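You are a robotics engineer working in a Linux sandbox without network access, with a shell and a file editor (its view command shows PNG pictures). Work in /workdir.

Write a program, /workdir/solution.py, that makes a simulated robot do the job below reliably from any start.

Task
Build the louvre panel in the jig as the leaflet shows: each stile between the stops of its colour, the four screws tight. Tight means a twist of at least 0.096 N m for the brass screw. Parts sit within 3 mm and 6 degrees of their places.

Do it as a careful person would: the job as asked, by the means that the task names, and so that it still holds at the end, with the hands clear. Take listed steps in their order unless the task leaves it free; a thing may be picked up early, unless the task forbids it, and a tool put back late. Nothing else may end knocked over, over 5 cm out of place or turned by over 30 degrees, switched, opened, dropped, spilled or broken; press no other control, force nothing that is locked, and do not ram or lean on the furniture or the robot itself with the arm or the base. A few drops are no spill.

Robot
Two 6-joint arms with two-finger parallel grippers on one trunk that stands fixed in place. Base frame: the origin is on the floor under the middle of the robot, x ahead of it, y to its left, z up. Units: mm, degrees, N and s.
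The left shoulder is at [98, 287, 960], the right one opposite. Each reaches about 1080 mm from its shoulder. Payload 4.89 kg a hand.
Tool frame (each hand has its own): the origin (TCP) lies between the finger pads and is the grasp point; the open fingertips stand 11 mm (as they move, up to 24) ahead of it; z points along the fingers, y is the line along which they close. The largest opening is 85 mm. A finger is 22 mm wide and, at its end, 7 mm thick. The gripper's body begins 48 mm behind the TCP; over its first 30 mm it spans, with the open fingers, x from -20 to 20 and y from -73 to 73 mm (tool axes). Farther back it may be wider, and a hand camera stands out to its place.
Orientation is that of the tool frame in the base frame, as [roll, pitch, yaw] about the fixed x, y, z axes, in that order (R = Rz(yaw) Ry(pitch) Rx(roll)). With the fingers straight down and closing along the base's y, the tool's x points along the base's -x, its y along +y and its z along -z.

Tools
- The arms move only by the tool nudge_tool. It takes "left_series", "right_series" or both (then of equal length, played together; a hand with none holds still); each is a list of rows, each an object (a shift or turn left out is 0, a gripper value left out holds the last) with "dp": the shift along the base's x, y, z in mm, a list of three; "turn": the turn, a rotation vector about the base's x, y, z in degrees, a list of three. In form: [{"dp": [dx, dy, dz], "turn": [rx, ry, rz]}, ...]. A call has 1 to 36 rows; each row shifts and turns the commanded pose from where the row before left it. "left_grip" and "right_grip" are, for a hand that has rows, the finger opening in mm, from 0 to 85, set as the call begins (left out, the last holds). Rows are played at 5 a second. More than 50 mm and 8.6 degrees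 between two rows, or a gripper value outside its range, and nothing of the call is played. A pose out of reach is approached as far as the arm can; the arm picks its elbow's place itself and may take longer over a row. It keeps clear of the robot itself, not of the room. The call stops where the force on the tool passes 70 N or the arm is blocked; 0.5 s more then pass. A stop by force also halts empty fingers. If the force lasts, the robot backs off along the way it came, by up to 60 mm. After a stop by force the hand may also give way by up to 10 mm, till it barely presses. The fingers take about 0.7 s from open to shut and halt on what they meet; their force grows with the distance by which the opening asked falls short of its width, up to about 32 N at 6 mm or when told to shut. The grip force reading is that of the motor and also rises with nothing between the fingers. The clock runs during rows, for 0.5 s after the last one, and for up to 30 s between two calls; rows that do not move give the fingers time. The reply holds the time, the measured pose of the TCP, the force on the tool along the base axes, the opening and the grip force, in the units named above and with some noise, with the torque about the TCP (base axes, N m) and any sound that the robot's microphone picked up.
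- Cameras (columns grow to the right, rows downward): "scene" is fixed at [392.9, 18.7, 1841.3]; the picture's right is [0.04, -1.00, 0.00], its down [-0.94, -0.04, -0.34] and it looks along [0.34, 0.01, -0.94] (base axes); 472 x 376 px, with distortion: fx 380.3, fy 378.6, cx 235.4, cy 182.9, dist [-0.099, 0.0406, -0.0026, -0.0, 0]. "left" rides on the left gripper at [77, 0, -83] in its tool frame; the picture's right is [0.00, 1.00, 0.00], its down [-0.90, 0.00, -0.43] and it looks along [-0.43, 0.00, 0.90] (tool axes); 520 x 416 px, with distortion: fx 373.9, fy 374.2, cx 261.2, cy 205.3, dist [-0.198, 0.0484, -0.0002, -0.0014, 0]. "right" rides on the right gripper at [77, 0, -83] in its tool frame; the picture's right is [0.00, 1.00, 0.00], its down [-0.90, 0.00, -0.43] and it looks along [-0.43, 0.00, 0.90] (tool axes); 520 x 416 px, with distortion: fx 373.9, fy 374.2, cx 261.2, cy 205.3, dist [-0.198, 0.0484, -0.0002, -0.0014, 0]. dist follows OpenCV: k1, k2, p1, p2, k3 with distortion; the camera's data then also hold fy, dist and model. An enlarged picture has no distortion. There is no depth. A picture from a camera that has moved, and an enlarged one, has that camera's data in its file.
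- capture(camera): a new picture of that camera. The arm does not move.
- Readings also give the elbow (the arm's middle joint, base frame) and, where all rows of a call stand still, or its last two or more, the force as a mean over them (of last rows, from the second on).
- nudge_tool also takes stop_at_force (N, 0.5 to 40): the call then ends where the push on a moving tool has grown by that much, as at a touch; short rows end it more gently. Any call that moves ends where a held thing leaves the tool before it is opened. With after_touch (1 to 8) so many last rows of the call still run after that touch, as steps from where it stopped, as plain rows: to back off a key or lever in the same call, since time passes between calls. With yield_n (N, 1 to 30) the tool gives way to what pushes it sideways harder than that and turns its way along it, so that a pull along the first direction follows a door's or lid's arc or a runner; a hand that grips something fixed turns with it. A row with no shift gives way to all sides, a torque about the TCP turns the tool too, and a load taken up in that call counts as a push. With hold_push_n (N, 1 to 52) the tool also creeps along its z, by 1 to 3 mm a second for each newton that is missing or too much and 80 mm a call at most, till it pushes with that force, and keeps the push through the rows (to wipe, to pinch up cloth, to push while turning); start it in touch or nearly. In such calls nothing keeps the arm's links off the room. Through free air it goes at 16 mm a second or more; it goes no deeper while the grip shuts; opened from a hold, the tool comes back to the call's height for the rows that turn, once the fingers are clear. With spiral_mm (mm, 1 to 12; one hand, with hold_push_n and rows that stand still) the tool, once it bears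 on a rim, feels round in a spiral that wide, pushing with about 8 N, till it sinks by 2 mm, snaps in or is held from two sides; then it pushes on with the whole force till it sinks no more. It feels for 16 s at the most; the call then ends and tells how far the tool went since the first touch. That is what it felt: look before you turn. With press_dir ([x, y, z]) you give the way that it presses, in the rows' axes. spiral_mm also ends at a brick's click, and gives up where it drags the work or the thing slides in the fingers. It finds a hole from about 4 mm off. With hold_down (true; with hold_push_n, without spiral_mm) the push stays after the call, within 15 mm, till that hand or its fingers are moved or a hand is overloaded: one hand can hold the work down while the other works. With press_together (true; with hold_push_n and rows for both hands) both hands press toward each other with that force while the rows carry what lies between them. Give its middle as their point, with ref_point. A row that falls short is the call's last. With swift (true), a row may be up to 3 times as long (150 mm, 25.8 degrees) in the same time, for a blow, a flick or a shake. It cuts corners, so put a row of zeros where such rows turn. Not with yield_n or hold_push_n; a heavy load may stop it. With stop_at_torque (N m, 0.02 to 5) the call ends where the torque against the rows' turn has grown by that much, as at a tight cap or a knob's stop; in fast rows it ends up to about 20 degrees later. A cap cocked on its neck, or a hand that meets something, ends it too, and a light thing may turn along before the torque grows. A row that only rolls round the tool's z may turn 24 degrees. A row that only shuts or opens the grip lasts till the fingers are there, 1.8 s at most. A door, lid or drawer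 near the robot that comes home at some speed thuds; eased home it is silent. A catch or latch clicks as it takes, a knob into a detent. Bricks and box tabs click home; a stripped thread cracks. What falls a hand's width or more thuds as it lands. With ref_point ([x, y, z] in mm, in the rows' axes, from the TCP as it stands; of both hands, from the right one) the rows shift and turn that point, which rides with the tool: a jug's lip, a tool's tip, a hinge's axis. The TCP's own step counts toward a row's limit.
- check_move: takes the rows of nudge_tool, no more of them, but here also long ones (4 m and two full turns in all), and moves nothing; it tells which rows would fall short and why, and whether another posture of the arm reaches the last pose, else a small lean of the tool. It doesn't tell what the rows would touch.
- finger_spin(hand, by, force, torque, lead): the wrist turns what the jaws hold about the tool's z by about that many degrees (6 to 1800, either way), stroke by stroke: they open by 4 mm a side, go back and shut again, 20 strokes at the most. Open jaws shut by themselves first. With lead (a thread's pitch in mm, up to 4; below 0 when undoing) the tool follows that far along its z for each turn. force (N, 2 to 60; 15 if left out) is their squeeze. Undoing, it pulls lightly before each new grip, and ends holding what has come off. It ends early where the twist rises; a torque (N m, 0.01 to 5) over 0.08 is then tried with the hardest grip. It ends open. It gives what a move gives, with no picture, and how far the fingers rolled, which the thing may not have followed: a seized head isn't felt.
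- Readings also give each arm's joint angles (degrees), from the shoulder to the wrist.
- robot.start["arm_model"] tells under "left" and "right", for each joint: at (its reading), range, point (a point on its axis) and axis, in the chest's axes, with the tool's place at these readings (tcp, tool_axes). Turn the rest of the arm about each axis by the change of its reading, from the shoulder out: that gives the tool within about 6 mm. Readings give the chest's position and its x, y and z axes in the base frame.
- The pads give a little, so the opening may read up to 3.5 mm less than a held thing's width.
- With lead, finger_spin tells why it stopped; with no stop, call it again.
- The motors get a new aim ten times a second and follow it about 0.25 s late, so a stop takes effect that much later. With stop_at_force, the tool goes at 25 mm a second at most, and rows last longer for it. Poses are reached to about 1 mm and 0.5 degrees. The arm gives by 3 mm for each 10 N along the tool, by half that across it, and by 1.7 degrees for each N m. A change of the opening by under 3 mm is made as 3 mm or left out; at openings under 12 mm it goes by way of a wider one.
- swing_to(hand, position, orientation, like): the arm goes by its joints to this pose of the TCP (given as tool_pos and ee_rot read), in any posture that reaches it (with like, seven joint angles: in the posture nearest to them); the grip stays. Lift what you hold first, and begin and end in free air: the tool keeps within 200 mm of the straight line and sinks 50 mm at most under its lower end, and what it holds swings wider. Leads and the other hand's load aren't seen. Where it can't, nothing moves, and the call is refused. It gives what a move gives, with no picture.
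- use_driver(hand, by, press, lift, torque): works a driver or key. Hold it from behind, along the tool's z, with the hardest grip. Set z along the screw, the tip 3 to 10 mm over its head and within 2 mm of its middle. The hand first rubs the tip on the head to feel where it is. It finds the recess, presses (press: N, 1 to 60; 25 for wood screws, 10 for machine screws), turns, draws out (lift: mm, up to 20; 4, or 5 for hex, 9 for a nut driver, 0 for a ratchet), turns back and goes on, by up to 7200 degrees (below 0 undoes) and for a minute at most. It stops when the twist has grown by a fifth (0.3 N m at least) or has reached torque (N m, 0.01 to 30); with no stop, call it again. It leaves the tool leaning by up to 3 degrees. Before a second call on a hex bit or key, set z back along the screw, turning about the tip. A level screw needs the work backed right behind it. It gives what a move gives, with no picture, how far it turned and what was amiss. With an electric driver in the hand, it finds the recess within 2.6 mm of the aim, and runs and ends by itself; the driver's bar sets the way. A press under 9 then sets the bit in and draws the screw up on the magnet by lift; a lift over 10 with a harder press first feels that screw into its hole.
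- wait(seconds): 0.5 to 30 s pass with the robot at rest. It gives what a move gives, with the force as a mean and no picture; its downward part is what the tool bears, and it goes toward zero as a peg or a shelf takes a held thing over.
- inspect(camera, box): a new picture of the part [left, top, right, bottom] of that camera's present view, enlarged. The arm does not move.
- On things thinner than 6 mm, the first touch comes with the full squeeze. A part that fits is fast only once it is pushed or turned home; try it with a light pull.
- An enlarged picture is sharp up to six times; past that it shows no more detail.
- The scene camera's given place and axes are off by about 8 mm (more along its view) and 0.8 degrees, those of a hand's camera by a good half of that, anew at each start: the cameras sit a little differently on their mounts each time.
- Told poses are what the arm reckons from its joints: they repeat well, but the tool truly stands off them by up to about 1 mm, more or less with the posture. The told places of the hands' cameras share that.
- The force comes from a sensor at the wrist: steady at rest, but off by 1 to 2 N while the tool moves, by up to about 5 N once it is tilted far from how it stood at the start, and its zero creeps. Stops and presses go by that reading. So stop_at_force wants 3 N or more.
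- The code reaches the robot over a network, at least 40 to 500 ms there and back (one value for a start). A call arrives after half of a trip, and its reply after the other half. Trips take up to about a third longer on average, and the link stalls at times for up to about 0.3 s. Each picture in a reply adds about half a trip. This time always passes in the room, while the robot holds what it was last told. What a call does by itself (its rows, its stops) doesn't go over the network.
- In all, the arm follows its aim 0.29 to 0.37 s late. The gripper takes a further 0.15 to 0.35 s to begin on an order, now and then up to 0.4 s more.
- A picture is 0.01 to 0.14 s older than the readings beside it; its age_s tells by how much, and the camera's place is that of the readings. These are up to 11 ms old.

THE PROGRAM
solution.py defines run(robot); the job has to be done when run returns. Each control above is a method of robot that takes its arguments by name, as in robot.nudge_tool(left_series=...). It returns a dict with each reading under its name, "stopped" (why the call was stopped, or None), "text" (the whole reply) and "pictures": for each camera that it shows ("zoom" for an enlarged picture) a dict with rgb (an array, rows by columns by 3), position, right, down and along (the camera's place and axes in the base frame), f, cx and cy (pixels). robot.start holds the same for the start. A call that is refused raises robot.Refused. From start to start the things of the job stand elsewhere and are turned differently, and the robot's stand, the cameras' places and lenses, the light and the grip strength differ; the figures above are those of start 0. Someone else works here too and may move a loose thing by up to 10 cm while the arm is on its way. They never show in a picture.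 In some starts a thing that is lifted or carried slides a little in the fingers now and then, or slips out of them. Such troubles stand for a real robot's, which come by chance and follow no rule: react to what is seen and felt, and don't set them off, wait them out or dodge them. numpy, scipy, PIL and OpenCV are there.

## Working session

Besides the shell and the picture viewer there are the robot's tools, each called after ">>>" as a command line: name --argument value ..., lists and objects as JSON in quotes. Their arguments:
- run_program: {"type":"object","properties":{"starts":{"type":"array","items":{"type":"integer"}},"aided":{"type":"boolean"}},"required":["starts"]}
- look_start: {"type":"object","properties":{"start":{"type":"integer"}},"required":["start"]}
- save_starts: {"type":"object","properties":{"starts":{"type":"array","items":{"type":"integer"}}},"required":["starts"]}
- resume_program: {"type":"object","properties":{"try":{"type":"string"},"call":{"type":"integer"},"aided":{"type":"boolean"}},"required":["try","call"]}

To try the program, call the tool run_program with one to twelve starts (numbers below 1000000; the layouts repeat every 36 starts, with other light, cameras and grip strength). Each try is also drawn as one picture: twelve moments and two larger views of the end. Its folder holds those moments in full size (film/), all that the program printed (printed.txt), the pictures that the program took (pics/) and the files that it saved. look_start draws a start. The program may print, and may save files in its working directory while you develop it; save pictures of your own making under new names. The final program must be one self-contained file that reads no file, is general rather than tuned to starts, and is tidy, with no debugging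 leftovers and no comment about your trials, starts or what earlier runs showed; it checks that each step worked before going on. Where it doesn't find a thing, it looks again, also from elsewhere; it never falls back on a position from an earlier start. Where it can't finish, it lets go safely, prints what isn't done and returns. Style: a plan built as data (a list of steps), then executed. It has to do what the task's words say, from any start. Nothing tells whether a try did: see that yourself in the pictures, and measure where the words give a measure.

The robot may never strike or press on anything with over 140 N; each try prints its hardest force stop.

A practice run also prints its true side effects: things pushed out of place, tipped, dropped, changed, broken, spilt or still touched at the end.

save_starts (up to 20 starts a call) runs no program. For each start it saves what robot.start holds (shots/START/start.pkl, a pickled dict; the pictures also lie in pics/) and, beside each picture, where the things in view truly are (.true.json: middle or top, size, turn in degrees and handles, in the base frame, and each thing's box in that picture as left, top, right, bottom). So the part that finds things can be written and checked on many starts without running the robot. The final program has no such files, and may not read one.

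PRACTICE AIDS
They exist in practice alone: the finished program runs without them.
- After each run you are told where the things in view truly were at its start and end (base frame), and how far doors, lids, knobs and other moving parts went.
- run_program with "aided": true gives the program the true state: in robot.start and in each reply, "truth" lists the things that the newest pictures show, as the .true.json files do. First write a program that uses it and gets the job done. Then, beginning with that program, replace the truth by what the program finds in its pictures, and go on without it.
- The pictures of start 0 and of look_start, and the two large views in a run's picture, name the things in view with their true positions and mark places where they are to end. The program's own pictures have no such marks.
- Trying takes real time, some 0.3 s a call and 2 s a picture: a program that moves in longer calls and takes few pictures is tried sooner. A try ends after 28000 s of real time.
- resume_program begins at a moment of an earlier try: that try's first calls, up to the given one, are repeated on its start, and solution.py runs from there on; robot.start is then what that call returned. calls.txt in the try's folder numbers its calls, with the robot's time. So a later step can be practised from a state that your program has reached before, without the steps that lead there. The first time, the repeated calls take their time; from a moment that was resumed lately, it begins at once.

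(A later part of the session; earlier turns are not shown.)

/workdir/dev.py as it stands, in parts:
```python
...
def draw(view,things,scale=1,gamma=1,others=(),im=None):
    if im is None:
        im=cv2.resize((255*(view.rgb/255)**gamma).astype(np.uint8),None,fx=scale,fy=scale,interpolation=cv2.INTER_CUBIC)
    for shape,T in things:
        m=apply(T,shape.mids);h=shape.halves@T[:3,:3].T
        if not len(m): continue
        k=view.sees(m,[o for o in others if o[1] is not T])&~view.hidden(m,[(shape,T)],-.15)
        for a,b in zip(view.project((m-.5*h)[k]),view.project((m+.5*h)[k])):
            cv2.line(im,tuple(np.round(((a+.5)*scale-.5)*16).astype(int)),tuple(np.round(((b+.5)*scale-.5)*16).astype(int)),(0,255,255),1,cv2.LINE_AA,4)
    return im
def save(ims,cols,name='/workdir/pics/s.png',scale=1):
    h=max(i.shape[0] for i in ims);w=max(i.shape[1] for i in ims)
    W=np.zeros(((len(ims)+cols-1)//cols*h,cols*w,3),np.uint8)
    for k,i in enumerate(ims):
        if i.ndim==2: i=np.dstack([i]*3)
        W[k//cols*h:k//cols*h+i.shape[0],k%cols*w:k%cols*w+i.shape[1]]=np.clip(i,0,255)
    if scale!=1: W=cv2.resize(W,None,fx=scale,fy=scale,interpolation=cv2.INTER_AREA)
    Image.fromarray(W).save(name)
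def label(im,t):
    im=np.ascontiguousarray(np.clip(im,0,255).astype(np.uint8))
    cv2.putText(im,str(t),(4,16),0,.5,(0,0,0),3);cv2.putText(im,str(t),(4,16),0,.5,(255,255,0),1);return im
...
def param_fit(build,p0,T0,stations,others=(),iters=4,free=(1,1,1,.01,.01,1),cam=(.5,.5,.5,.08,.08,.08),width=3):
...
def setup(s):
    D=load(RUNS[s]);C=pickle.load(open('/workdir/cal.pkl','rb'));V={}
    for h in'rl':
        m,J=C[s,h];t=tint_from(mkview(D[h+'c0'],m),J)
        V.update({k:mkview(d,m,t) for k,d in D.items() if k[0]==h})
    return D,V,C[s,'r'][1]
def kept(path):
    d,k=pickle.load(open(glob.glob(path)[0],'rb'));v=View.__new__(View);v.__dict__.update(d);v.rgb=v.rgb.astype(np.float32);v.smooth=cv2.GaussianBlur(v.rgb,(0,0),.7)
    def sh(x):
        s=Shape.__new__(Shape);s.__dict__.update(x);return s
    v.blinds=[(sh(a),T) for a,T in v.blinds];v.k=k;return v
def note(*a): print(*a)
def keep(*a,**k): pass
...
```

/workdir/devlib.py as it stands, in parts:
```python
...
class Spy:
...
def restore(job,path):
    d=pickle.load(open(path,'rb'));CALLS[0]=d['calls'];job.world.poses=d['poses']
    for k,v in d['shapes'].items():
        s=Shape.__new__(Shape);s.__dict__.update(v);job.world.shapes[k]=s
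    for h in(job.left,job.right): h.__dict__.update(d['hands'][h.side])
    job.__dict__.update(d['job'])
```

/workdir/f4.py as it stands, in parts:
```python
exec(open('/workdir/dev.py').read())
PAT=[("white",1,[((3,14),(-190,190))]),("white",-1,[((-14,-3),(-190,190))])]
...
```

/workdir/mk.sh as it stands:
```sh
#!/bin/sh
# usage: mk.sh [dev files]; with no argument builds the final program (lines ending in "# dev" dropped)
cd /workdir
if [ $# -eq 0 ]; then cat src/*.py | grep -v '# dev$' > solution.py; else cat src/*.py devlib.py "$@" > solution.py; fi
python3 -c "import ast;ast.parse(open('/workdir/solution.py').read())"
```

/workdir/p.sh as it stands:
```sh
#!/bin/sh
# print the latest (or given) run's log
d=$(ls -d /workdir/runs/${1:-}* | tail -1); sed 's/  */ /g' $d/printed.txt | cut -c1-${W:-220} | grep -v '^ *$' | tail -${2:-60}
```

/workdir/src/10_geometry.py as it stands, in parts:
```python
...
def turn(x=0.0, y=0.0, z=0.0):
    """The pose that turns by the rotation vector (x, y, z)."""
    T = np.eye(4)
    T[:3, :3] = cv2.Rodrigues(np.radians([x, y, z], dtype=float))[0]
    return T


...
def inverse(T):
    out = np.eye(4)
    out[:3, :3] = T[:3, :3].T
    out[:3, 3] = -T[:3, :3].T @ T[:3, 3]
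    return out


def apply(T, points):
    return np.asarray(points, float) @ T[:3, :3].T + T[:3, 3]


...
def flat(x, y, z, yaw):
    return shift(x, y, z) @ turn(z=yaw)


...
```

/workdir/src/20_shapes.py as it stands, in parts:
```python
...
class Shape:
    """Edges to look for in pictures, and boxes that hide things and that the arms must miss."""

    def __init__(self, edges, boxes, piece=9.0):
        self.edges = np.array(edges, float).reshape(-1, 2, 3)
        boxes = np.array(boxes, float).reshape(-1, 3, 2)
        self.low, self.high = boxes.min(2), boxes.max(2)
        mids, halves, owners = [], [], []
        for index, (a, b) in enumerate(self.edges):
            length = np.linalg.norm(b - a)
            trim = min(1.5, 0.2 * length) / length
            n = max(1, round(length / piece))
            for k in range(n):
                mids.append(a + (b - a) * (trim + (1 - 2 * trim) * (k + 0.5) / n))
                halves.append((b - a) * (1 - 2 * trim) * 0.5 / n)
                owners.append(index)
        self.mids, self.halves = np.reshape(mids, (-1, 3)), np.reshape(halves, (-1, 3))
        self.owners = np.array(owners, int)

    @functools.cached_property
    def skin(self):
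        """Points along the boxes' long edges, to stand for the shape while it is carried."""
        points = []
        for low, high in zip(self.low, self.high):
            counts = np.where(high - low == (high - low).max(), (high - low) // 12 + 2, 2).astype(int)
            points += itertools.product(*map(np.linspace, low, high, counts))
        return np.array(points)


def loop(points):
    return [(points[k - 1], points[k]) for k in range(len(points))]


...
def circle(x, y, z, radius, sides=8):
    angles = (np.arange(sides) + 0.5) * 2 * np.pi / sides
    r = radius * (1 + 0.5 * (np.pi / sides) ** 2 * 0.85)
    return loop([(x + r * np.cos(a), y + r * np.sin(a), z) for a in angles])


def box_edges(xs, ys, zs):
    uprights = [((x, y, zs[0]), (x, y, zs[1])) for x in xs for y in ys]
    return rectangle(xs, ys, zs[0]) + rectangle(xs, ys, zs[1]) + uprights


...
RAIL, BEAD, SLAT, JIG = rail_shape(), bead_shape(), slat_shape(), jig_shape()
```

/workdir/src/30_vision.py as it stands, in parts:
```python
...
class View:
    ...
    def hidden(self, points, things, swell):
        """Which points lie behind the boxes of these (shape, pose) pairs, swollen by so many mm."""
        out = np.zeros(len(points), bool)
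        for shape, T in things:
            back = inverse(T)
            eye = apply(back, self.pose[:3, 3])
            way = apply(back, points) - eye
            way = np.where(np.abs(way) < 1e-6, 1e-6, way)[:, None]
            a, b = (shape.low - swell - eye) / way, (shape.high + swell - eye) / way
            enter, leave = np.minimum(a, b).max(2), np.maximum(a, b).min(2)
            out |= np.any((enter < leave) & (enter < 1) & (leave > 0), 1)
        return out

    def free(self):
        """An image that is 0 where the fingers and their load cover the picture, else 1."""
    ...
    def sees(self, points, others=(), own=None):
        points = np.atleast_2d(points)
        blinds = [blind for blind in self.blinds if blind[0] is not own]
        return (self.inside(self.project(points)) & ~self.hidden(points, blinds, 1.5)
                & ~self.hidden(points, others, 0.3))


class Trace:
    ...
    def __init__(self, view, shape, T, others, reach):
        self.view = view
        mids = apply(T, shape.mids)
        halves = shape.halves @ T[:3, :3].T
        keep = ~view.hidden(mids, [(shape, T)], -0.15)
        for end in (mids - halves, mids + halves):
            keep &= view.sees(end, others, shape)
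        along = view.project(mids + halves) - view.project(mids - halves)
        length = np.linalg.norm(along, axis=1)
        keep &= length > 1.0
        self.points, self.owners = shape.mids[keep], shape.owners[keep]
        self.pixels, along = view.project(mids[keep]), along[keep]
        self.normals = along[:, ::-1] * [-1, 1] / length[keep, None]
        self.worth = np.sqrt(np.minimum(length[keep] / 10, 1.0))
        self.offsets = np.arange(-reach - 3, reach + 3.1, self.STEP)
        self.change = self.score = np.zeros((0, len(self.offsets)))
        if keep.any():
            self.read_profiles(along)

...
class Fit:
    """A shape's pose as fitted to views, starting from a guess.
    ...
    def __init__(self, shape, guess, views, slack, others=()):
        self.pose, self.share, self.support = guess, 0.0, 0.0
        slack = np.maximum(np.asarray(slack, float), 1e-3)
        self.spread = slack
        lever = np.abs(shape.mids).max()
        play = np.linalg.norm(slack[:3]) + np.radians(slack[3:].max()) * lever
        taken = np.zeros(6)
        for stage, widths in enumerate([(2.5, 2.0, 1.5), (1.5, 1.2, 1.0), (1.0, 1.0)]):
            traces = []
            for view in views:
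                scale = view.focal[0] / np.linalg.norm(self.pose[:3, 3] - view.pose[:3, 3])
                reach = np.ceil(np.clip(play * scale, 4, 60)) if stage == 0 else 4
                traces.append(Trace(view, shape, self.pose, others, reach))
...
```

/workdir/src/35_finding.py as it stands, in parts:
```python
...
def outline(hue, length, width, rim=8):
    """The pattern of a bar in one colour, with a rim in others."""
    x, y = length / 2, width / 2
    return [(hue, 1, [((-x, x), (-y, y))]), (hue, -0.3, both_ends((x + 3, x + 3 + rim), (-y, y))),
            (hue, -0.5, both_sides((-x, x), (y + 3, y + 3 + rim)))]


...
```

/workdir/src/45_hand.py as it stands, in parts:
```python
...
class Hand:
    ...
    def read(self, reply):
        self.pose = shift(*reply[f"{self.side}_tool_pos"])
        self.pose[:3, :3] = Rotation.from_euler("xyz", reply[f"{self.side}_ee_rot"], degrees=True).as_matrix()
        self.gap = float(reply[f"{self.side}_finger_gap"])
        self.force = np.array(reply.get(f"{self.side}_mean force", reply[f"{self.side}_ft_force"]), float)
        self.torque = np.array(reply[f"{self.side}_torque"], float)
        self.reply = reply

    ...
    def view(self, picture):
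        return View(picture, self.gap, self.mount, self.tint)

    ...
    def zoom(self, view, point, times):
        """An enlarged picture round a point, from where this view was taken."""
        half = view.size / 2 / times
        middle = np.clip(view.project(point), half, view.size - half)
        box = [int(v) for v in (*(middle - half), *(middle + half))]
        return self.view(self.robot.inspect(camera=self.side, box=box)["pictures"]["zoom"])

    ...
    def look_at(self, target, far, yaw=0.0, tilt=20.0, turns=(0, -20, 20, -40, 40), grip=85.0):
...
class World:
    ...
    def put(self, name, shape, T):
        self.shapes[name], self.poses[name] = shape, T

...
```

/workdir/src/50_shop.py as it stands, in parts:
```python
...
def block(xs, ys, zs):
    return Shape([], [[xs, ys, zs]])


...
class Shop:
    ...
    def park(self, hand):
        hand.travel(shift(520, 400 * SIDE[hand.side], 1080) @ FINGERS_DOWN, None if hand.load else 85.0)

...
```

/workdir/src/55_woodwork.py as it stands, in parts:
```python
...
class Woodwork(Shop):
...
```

View /workdir/pics/s.png

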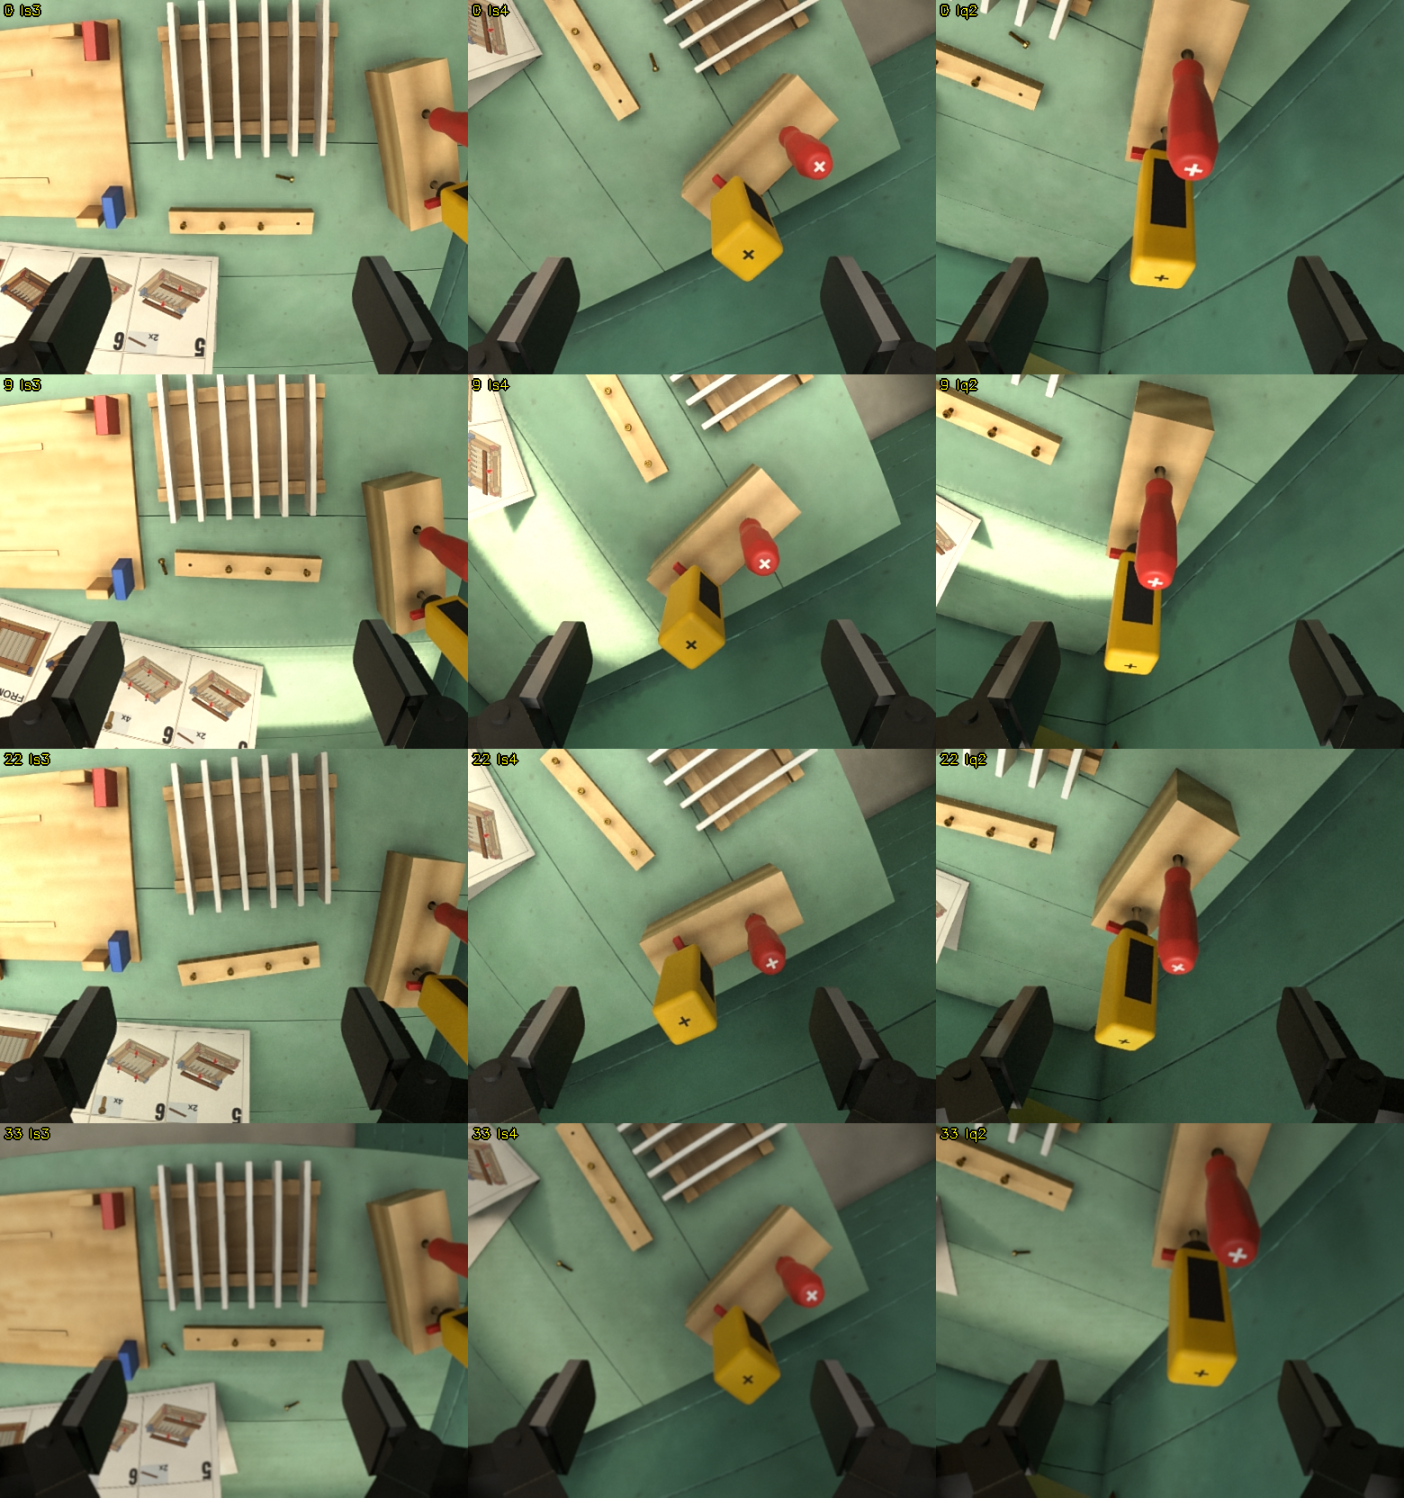

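```bash
cd /workdir && cat > q3.py <<'E'
from dev import *
def tb(x0,x1,w,h): 
    b=[(x0,x1),(-w,w),(0,h)];return Shape(box_edges(*b),[b])
def dr(a,b,z0,z1):
    bx=[(-a,a),(-b,b),(z0,z1)];return Shape(box_edges(*bx),[bx])
def sb(l,w,h):
    b=[(-l,l),(-w,w),(0,h)];return Shape(box_edges(*b),[b])
ims=[]
for s,e,k in((9,(883,415,15),(869,205,-93)),(33,(839,431,19),(903,214,-90))):
    D,V,J=setup(s);E=flat(e[0],e[1],740,e[2]);K=flat(k[0],k[1],740,k[2])
    vs=[V[k] for k in('ls3','ls4','lq2')]
    S=tb(-155,35,33,65);Dv=dr(21,21,110,226)
    for v in vs: ims.append(draw(v,[(S,E),(Dv,E),(sb(95,16,15),K)],1,others=[(S,E),(Dv,E)]))
save(ims,3)
E
python3 q3.py
```

```text
(no output)
```

View /workdir/pics/s.png

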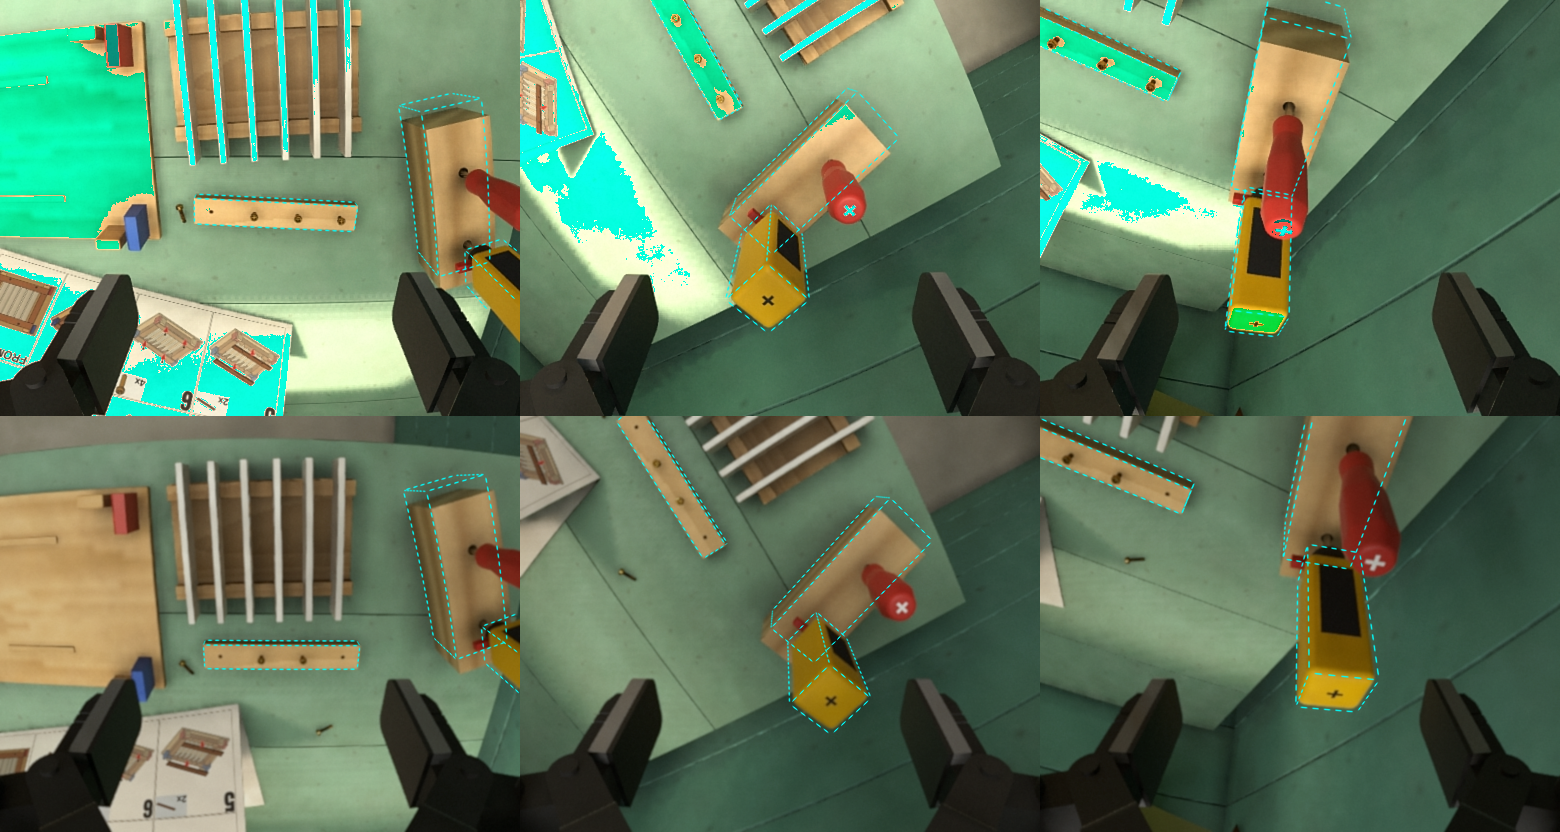

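```bash
cd /workdir && sed -i 's|(255\*(view.rgb/255)\*\*gamma).astype|(255*np.clip(view.rgb/255,0,1)**gamma).astype|' dev.py && cat > t5.py <<'E'
def run(robot):
    job=Woodwork(Spy(robot));R,L=job.right,job.left
    restore(job,'/workdir/runs/016_start0/ck_bead_2.pkl')
    try:
        job.park(R)
        job.world.put('drivers',block((-150,55),(-35,35),(0,226)),flat(834,578,740,17))
        for k,(p,far,yaw,tilt,zs) in enumerate([((834,578,900),230,0,5,[]),((834,578,860),260,-60,10,[(834,578,825)]),((834,578,860),240,80,-10,[(834,578,825)]),((834,578,860),260,130,-20,[(834,578,825)]),
             ((907,330,760),160,0,0,[(908,331,760)]),((907,330,760),160,70,-10,[(908,331,760)]),((849,411,744),160,0,0,[(849,411,744)]),((849,411,744),160,70,10,[(849,411,744)]),
             ((726,365,760),230,0,10,[]),((726,365,760),230,90,0,[]),((873,120,796),160,0,10,[(873,120,796)])]):
            try: v=L.look_at(np.array(p,float),far,yaw,tilt)
            except Trouble as e: note(k,e);continue
            keep('m%d'%k,v);note(k,L.pose)
            for z in zs: keep('z%d'%k,L.zoom(v,np.array(z,float),4))
    except Exception: traceback.print_exc(file=__import__('sys').stdout)
    print(' '*3000)
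E
./mk.sh t5.py
```

```text
(no output)
```

>>> resume_program --try "016_start0" --call 198 --aided true

```text
start 0: the program ran to its end; ended at 460 s after 38 calls; force stops 0; side effects: none; picture: runs/017_start0/film.png
truly, at the start (base frame, mm): red-tipped stile middle [796.0, -178.0, 758.0], turned -1.0 degrees; louvre rail middle [849.0, -435.0, 758.0], turned -84.0 degrees; cover bead middle [757.0, -305.0, 754.0], turned 0.0 degrees; blue-tipped stile middle [808.0, -233.0, 758.0], turned -180.0 degrees; louvre rail middle [729.0, -519.0, 758.0], turned 80.0 degrees; cover bead middle [758.0, -367.0, 754.0], turned 0.0 degrees; louvre slat middle [724.0, 445.0, 767.0], turned -90.0 degrees; louvre slat middle [725.0, 413.0, 767.0], turned -90.0 degrees; louvre slat middle [726.0, 381.0, 767.0], turned -90.0 degrees; louvre slat middle [727.0, 349.0, 767.0], turned -90.0 degrees; louvre slat middle [728.0, 317.0, 767.0], turned -90.0 degrees; louvre slat middle [729.0, 285.0, 767.0], turned -90.0 degrees; brass screw middle [849.0, 411.0, 743.0], turned -167.0 degrees; brass screw middle [909.0, 381.0, 756.0], turned -91.0 degrees; brass screw middle [908.0, 331.0, 756.0], turned -91.0 degrees; brass screw middle [907.0, 281.0, 756.0], turned -91.0 degrees
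truly, at the end (base frame, mm): red-tipped stile middle [688.0, 50.0, 770.0], turned -90.0 degrees; louvre rail middle [778.0, -70.0, 770.0], turned -90.0 degrees; cover bead middle [868.0, 50.0, 792.0], turned 90.0 degrees; blue-tipped stile middle [868.0, 50.0, 770.0], turned -90.0 degrees; louvre rail middle [778.0, 170.0, 770.0], turned -90.0 degrees; cover bead middle [688.0, 52.0, 792.0], turned -90.0 degrees; louvre slat middle [726.0, 381.0, 767.0], turned -90.0 degrees; louvre slat middle [727.0, 349.0, 767.0], turned -90.0 degrees; louvre slat middle [728.0, 317.0, 767.0], turned -90.0 degrees; louvre slat middle [729.0, 285.0, 767.0], turned -90.0 degrees; brass screw middle [907.0, 281.0, 756.0], turned -91.0 degrees; leaflet middle [1052.0, 110.0, 873.0], turned -93.0 degrees; screw block middle [908.0, 356.0, 747.0], turned -91.0 degrees; slat comb middle [726.0, 365.0, 751.0], turned -88.0 degrees; bead rest middle [758.0, -338.0, 745.0], turned -90.0 degrees
```

```bash
cd /workdir && ./p.sh 017 && python3 - <<'E'
from dev import *
fs=sorted(glob.glob('runs/017*/v*.pkl'))
save([label(kept(f).rgb,f[-12:-4]) for f in fs],4,scale=.85)
E
```

```text
[202 407] 0 <[ 855.2 570.3 1030.6] r[-179.9 -12.3 160.1]>
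[205 412] 1 <[ 846.7 554.6 1018.8] r[-179.8 -15.1 120.1]>
[209 419] 2 <[ 827.4 551.2 1046.3] r[-179.8 0.9 -99.9]>
[210 419] 3 the left hand finds no place to look from
[213 425] 4 <[925.2 330. 826.7] r[-180. 0.7 -179.9]>
[217 431] 5 <[922.1 375.7 810. ] r[ 179.9 -27.2 -109.7]>
[221 436] 6 <[886.5 411. 802. ] r[-179.9 -17.3 -179.6]>
[225 442] 7 <[859.9 445.4 803. ] r[ 179.8 -15.2 -109.9]>
[229 448] 8 <[754.9 365.1 888.8] r[ 179.8 -15.1 -179.5]>
[232 453] 9 <[724.7 399.7 887.1] r[180. -17.1 -90. ]>
[235 459] 10 <[891. 120.1 862.6] r[-179.8 1. -180. ]>
```

View /workdir/pics/s.png

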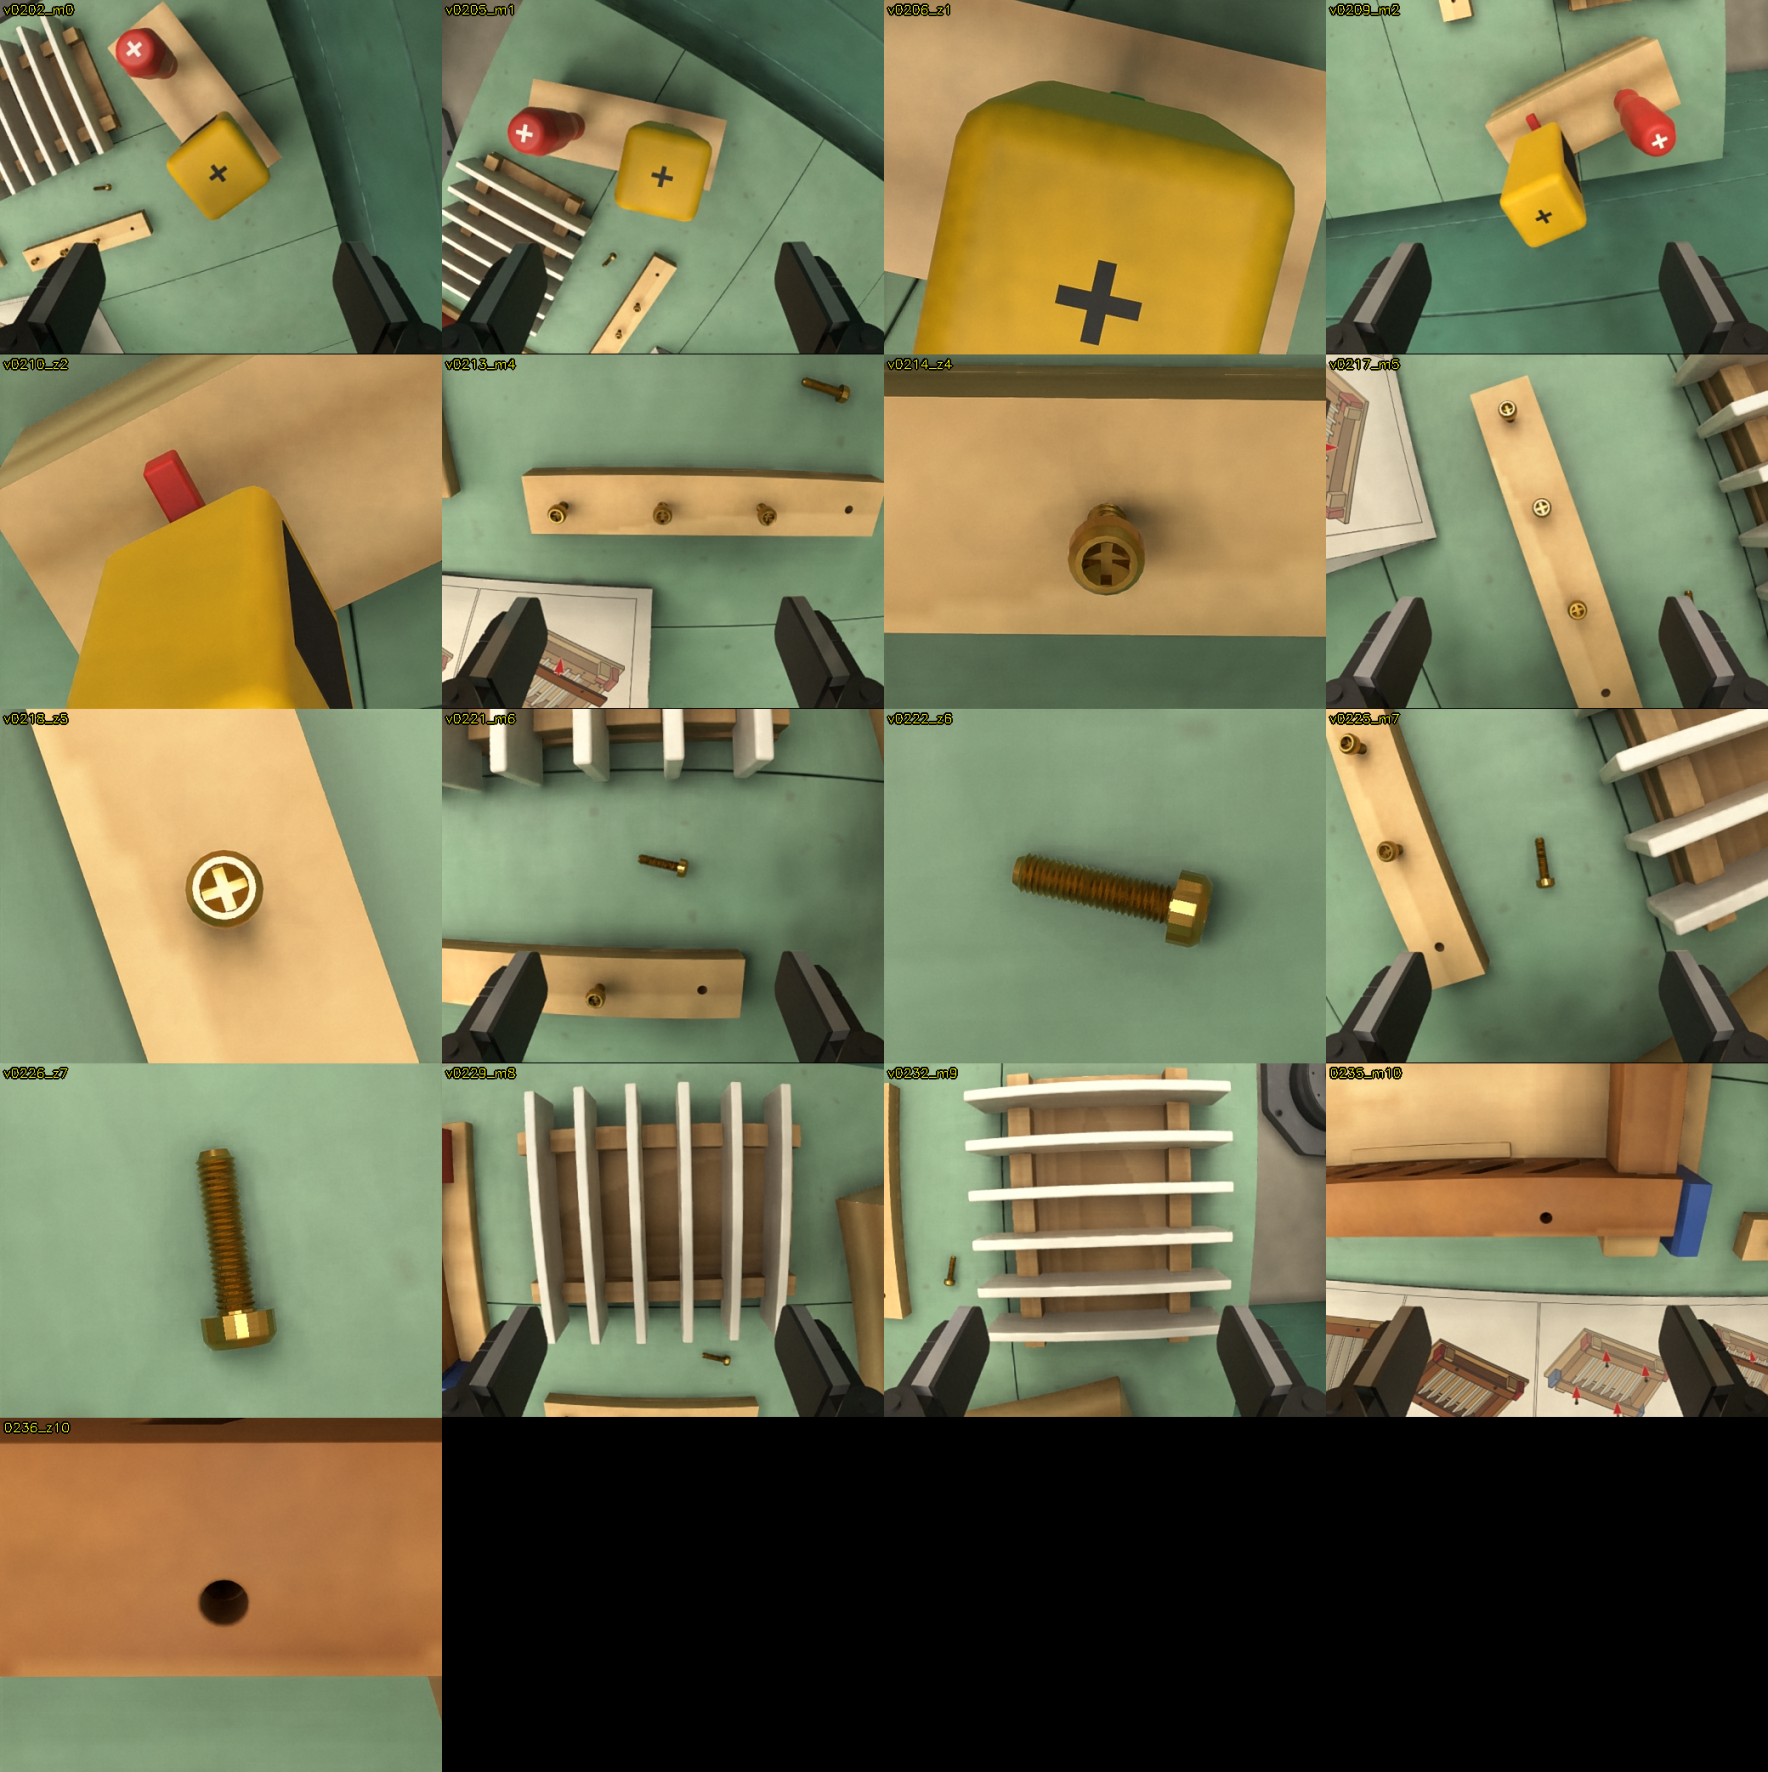

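```bash
cd /workdir
python3 - <<'E'
import re
p='/workdir/src/20_shapes.py';s=open(p).read()
s=s.replace('''    @functools.cached_property
    def skin(self):''','''    def pieces(self, eye):
        """The middles and half lengths of the edge pieces that an eye at this point sees."""
        seen = ~self.blocks(eye, self.mids, -0.15)
        return self.mids[seen], self.halves[seen]

    def blocks(self, eye, points, swell):
        """Which points lie behind the boxes, swollen by so many mm."""
        way = points - eye
        way = np.where(np.abs(way) < 1e-6, 1e-6, way)[:, None]
        a, b = (self.low - swell - eye) / way, (self.high + swell - eye) / way
        enter, leave = np.minimum(a, b).max(2), np.maximum(a, b).min(2)
        return np.any((enter < leave) & (enter < 1) & (leave > 0), 1)

    @functools.cached_property
    def skin(self):''')
s=s.replace('''def loop(points):''','''class Turned(Shape):
    """A round thing along z, given by the (radius, z) corners of its profile. Its edges are its outline."""

    def __init__(self, profile, piece):
        self.profile, self.piece = np.array(profile, float), piece
        spans = [(max(a[0], b[0]), a[1], b[1]) for a, b in zip(profile, profile[1:]) if b[1] - a[1] > 0.1]
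        super().__init__([], [[(-r, r), (-r, r), (low, high)] for r, low, high in spans])

    def pieces(self, eye):
        edges, (radii, zs) = [], self.profile.T
        for r, z in self.profile:
            edges += circle(0, 0, z, r, max(12, round(6.3 * r / self.piece)))
        for (r, low), (s, high) in zip(self.profile, self.profile[1:]):
            touch = (r + (s - r) / (high - low) * (eye[2] - low)) / max(np.hypot(*eye[:2]), 1e-6)
            for a in np.arctan2(eye[1], eye[0]) + np.array([-1, 1]) * np.arccos(np.clip(touch, -1, 1)):
                edges += [((r * np.cos(a), r * np.sin(a), low), (s * np.cos(a), s * np.sin(a), high))] * int(abs(touch) < 1)
        cut = Shape(edges, [], self.piece)
        ways = (cut.mids - eye) / np.linalg.norm(cut.mids - eye, axis=1, keepdims=True)
        spots = cut.mids[:, None] + ways[:, None] * np.linspace(-1, 1, 161)[:, None] * np.ptp(zs)
        depth = np.interp(spots[..., 2], zs, radii, 0, 0) - np.hypot(spots[..., 0], spots[..., 1])
        depth = np.minimum(depth, np.minimum(spots[..., 2] - zs[0], zs[-1] - spots[..., 2]))
        outer = depth.max(1) < 0.1
        return cut.mids[outer], cut.halves[outer]


def loop(points):''',1)
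s=s.replace('''        mids, halves, owners = [], [], []
        for index, (a, b) in enumerate(self.edges):''','''        mids, halves = [], []
        owners = []  # dev
        for a, b in self.edges:''')
s=s.replace('''                owners.append(index)
''','''                owners.append(owners[-1] + (k == 0) if owners else 0)  # dev
''')
s=s.replace('''        self.owners = np.array(owners, int)
''','''        self.owners = np.array(owners, int)  # dev
''')
open(p,'w').write(s)
p='/workdir/src/30_vision.py';s=open(p).read()
a=s.index('            back = inverse(T)\n            eye =');b=s.index('        return out\n\n    def free')
s=s[:a]+'''            back = inverse(T)
            out |= shape.blocks(apply(back, self.pose[:3, 3]), apply(back, points), swell)
'''+s[b:]
s=s.replace('''        mids = apply(T, shape.mids)
        halves = shape.halves @ T[:3, :3].T
        keep = ~view.hidden(mids, [(shape, T)], -0.15)
        for end in (mids - halves, mids + halves):
            keep &= view.sees(end, others, shape)
''','''        points, halves = shape.pieces(apply(inverse(T), view.pose[:3, 3]))
        mids, halves = apply(T, points), halves @ T[:3, :3].T
        keep = view.sees(mids - halves, others, shape) & view.sees(mids + halves, others, shape)
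''')
s=s.replace('''        self.points, self.owners = shape.mids[keep], shape.owners[keep]
''','''        self.points = points[keep]
        self.owners = shape.owners[~shape.blocks(apply(inverse(T), view.pose[:3, 3]), shape.mids, -0.15)][keep] if type(shape) is Shape else None  # dev
''')
s=s.replace("lever = np.abs(shape.mids).max()","lever = np.abs([shape.low, shape.high]).max()")
open(p,'w').write(s)
p='/workdir/dev.py';s=open(p).read()
s=s.replace('''        m=apply(T,shape.mids);h=shape.halves@T[:3,:3].T
        if not len(m): continue
        k=view.sees(m,[o for o in others if o[1] is not T])&~view.hidden(m,[(shape,T)],-.15)''','''        m,h=shape.pieces(apply(inverse(T),view.pose[:3,3]));m=apply(T,m);h=h@T[:3,:3].T
        if not len(m): continue
        k=view.sees(m,[o for o in others if o[1] is not T],shape)''')
open(p,'w').write(s)
E
cat > q3.py <<'E'
from dev import *
def tb(x0,x1,w,h): 
    b=[(x0,x1),(-w,w),(0,h)];return Shape(box_edges(*b),[b])
def dr(a,z0,z1,c,cw,pw,p0,p1,px):
    bx=[(-a,a),(-a,a),(z0,z1)]
    e=[]
    for s in(-1,1):
        e+=loop([(px*s,-pw,p0),(px*s,pw,p0),(px*s,pw,p1),(px*s,-pw,p1)])
        for t in(-1,1):
            e+=[((cw*s,cw*t,z1),(c*s,cw*t,z1)),((cw*s,cw*t,z1),(cw*s,c*t,z1)),((a*s,a*t,z0+4),(a*s,a*t,z1-4))]
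        e+=[((c*s,-cw,z1),(c*s,cw,z1)),((-cw,c*s,z1),(cw,c*s,z1))]
    return Shape(e,[bx],6)
def sb(l,w,h,r):
    b=[(-l,l),(-w,w),(0,h)];return Shape(box_edges(*b),[b])
M={f.split('_')[-1][:-4]:kept(f) for f in glob.glob('runs/017*/v*.pkl')}
D,V,J=setup(0)
E=flat(834,578,740,17)
vs=[M['m0'],M['m1'],M['m2'],V['ls3'],V['ls4'],V['lq2']]
p0=dict(a=20,z0=110,z1=226,c=7,cw=1.5,pw=13,p0=125,p1=195,px=21)
p,E=param_fit(dr,p0,E,[[M['m1'],M['z1']],[M['m2'],M['z2']],[M['m0']],[V['ls4']],[V['lq2']]],free=(1,1,.01,.01,.01,1),iters=6);Dv=dr(**p)
q,E2=param_fit(tb,dict(x0=-140,x1=50,w=33,h=65),E,[[v] for v in vs],others=[(Dv,E)],free=(.01,.01,.01,.01,.01,.01),iters=6);S=tb(**q)
k,K=param_fit(sb,dict(l=95,w=16,h=15,r=2),flat(908,356,740,-91),[[M['m4'],M['z4']],[M['m5'],M['z5']],[M['m7']],[V['lq1']]],free=(1,1,.01,.01,.01,1))
save([draw(v,[(S,E),(Dv,E)],1,others=[(S,E),(Dv,E)]) for v in (M['m2'],M['z1'],V['lq2'])],3)
E
python3 q3.py
```

```text
a=19.36(0.06) z0=110.00(2.00) z1=227.97(0.51) c=5.02(0.07) cw=1.10(0.04) pw=13.15(0.13) p0=133.29(0.85) p1=197.46(0.61) px=21.00(0.10) | pose [833.34 577.46 740.  ] 17.6 res 0.57
x0=-136.83(0.36) x1=53.12(0.42) w=35.06(0.10) h=71.24(0.54) | pose [833.34 577.47 740.  ] 17.56 res 0.24
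l=95.67(0.22) w=16.12(0.04) h=14.80(0.18) r=2.00(2.00) | pose [908.58 356.11 740.  ] -90.79 res 0.12
```

View /workdir/pics/s.png

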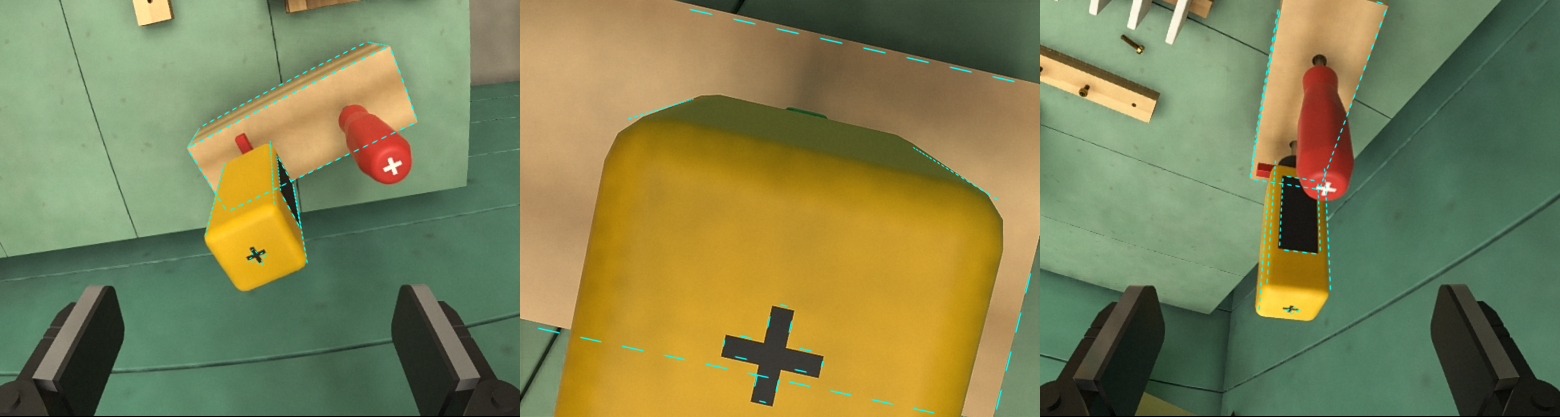

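```bash
cd /workdir && cat > q4.py <<'E'
from dev import *
SCREW=Turned([(1.8,-12),(2.4,-11),(2.4,8.1),(4.65,8.15),(4.65,10.7),(3.7,12)],2.0)
M={f.split('_')[-1][:-4]:kept(f) for f in glob.glob('runs/017*/v*.pkl')}
T=flat(849,411,743.4,80)@turn(y=83)
t=time.time()
f=Fit(SCREW,T,[M['m6'],M['m7']],(1,3,3,10,1,.01));print(f.pose[:3,3],f.pose[:3,2],f.share,f.support,f.spread)
f=Fit(SCREW,f.pose,[M['z6'],M['z7']],(1,1,1,3,3,.01));print(f.pose[:3,3],f.pose[:3,2],f.share,f.support,f.spread,time.time()-t)
ims=[draw(M[k],[(SCREW,f.pose)])[60:380,100:440] for k in('z6','z7')]
g=Fit(SCREW,flat(908,331,756,0),[M['z4'],M['z5']],(2,2,1,2,2,.01));print(g.pose[:3,3],g.pose[:3,2],g.share,g.support,g.spread)
ims+=[draw(M[k],[(SCREW,g.pose)])[60:380,100:440] for k in('z4','z5')]
def comb(l,w,h0,r0,r1,h1,rl,b0):
    e=box_edges((-l,l),(-w,w),(0,h0))
    bx=[[(-l,l),(-w,w),(0,h0)]]
    for s in(-1,1):
        b=[(-rl,rl),(r0*s,r1*s),(b0,h1)];e+=box_edges(*b);bx.append(b)
    return Shape(e,bx)
C=flat(726,365,740,-88)
sl=[(SLAT,C@flat(x,0,27,90)) for x in np.arange(-80,81,32)]
D,V,J=setup(0)
p,C=param_fit(comb,dict(l=95,w=60,h0=6,r0=50,r1=65,h1=22,rl=100,b0=0),C,[[M['m8']],[M['m9']],[V['lq0']],[V['ls3']],[M['m7']]],others=sl,free=(1,1,.01,.01,.01,1),iters=6)
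for _,T in sl:
    f=Fit(SLAT,T,[M['m8'],M['m9']],(3,2,1,3,.5,1),[o for o in sl if o[1] is not T]+[(comb(**p),C)]);print((inverse(C)@f.pose)[:3,3],f.pose[2,:3],f.share,f.support)
ims+=[draw(M[k],[(comb(**p),C)]+sl,others=sl) for k in('m8','m9')]
save(ims,3)
E
python3 q4.py
```

```text
[849.13 411.49 743.71] [0.2  0.97 0.12] 0.9802209710846296 0.9279699422213232 [0.84 0.12 0.17 0.99 0.97 0.01]
[849.07 411.64 744.46] [0.19 0.98 0.09] 0.4284242714905613 0.3318874253612466 [0.35 0.04 0.03 0.28 0.89 0.01] 0.0752565860748291
[907.9  331.4  756.04] [-0.01 -0.01  1.  ] 0.3959428761865751 0.15023514352229259 [0.12 0.05 0.25 0.33 0.72 0.01]
l=91.64(0.66) w=60.00(2.00) h0=3.26(1.96) r0=47.31(0.16) r1=62.84(0.20) h1=22.76(0.72) rl=99.72(0.31) b0=-4.68(1.05) | pose [726.12 364.94 740.  ] -88.18 res 0.16
[-80.87   0.11  26.64] [0.   0.02 1.  ] 0.9772766349134386 0.9684038391956834
[-48.55   0.02  26.95] [-0.    0.01  1.  ] 0.9682620839715924 0.8541348379721284
[-16.2    0.17  26.97] [0.   0.01 1.  ] 0.951386448366885 0.904452625887929
[16.01  0.1  26.92] [ 0. -0.  1.] 0.9382422672619302 0.8745109644468126
[48.23  0.08 26.82] [ 0.   -0.01  1.  ] 0.9482772626098 0.8949864000658108
[80.61  0.09 26.78] [ 0.   -0.01  1.  ] 0.9750856964263084 0.9750856964263084
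```

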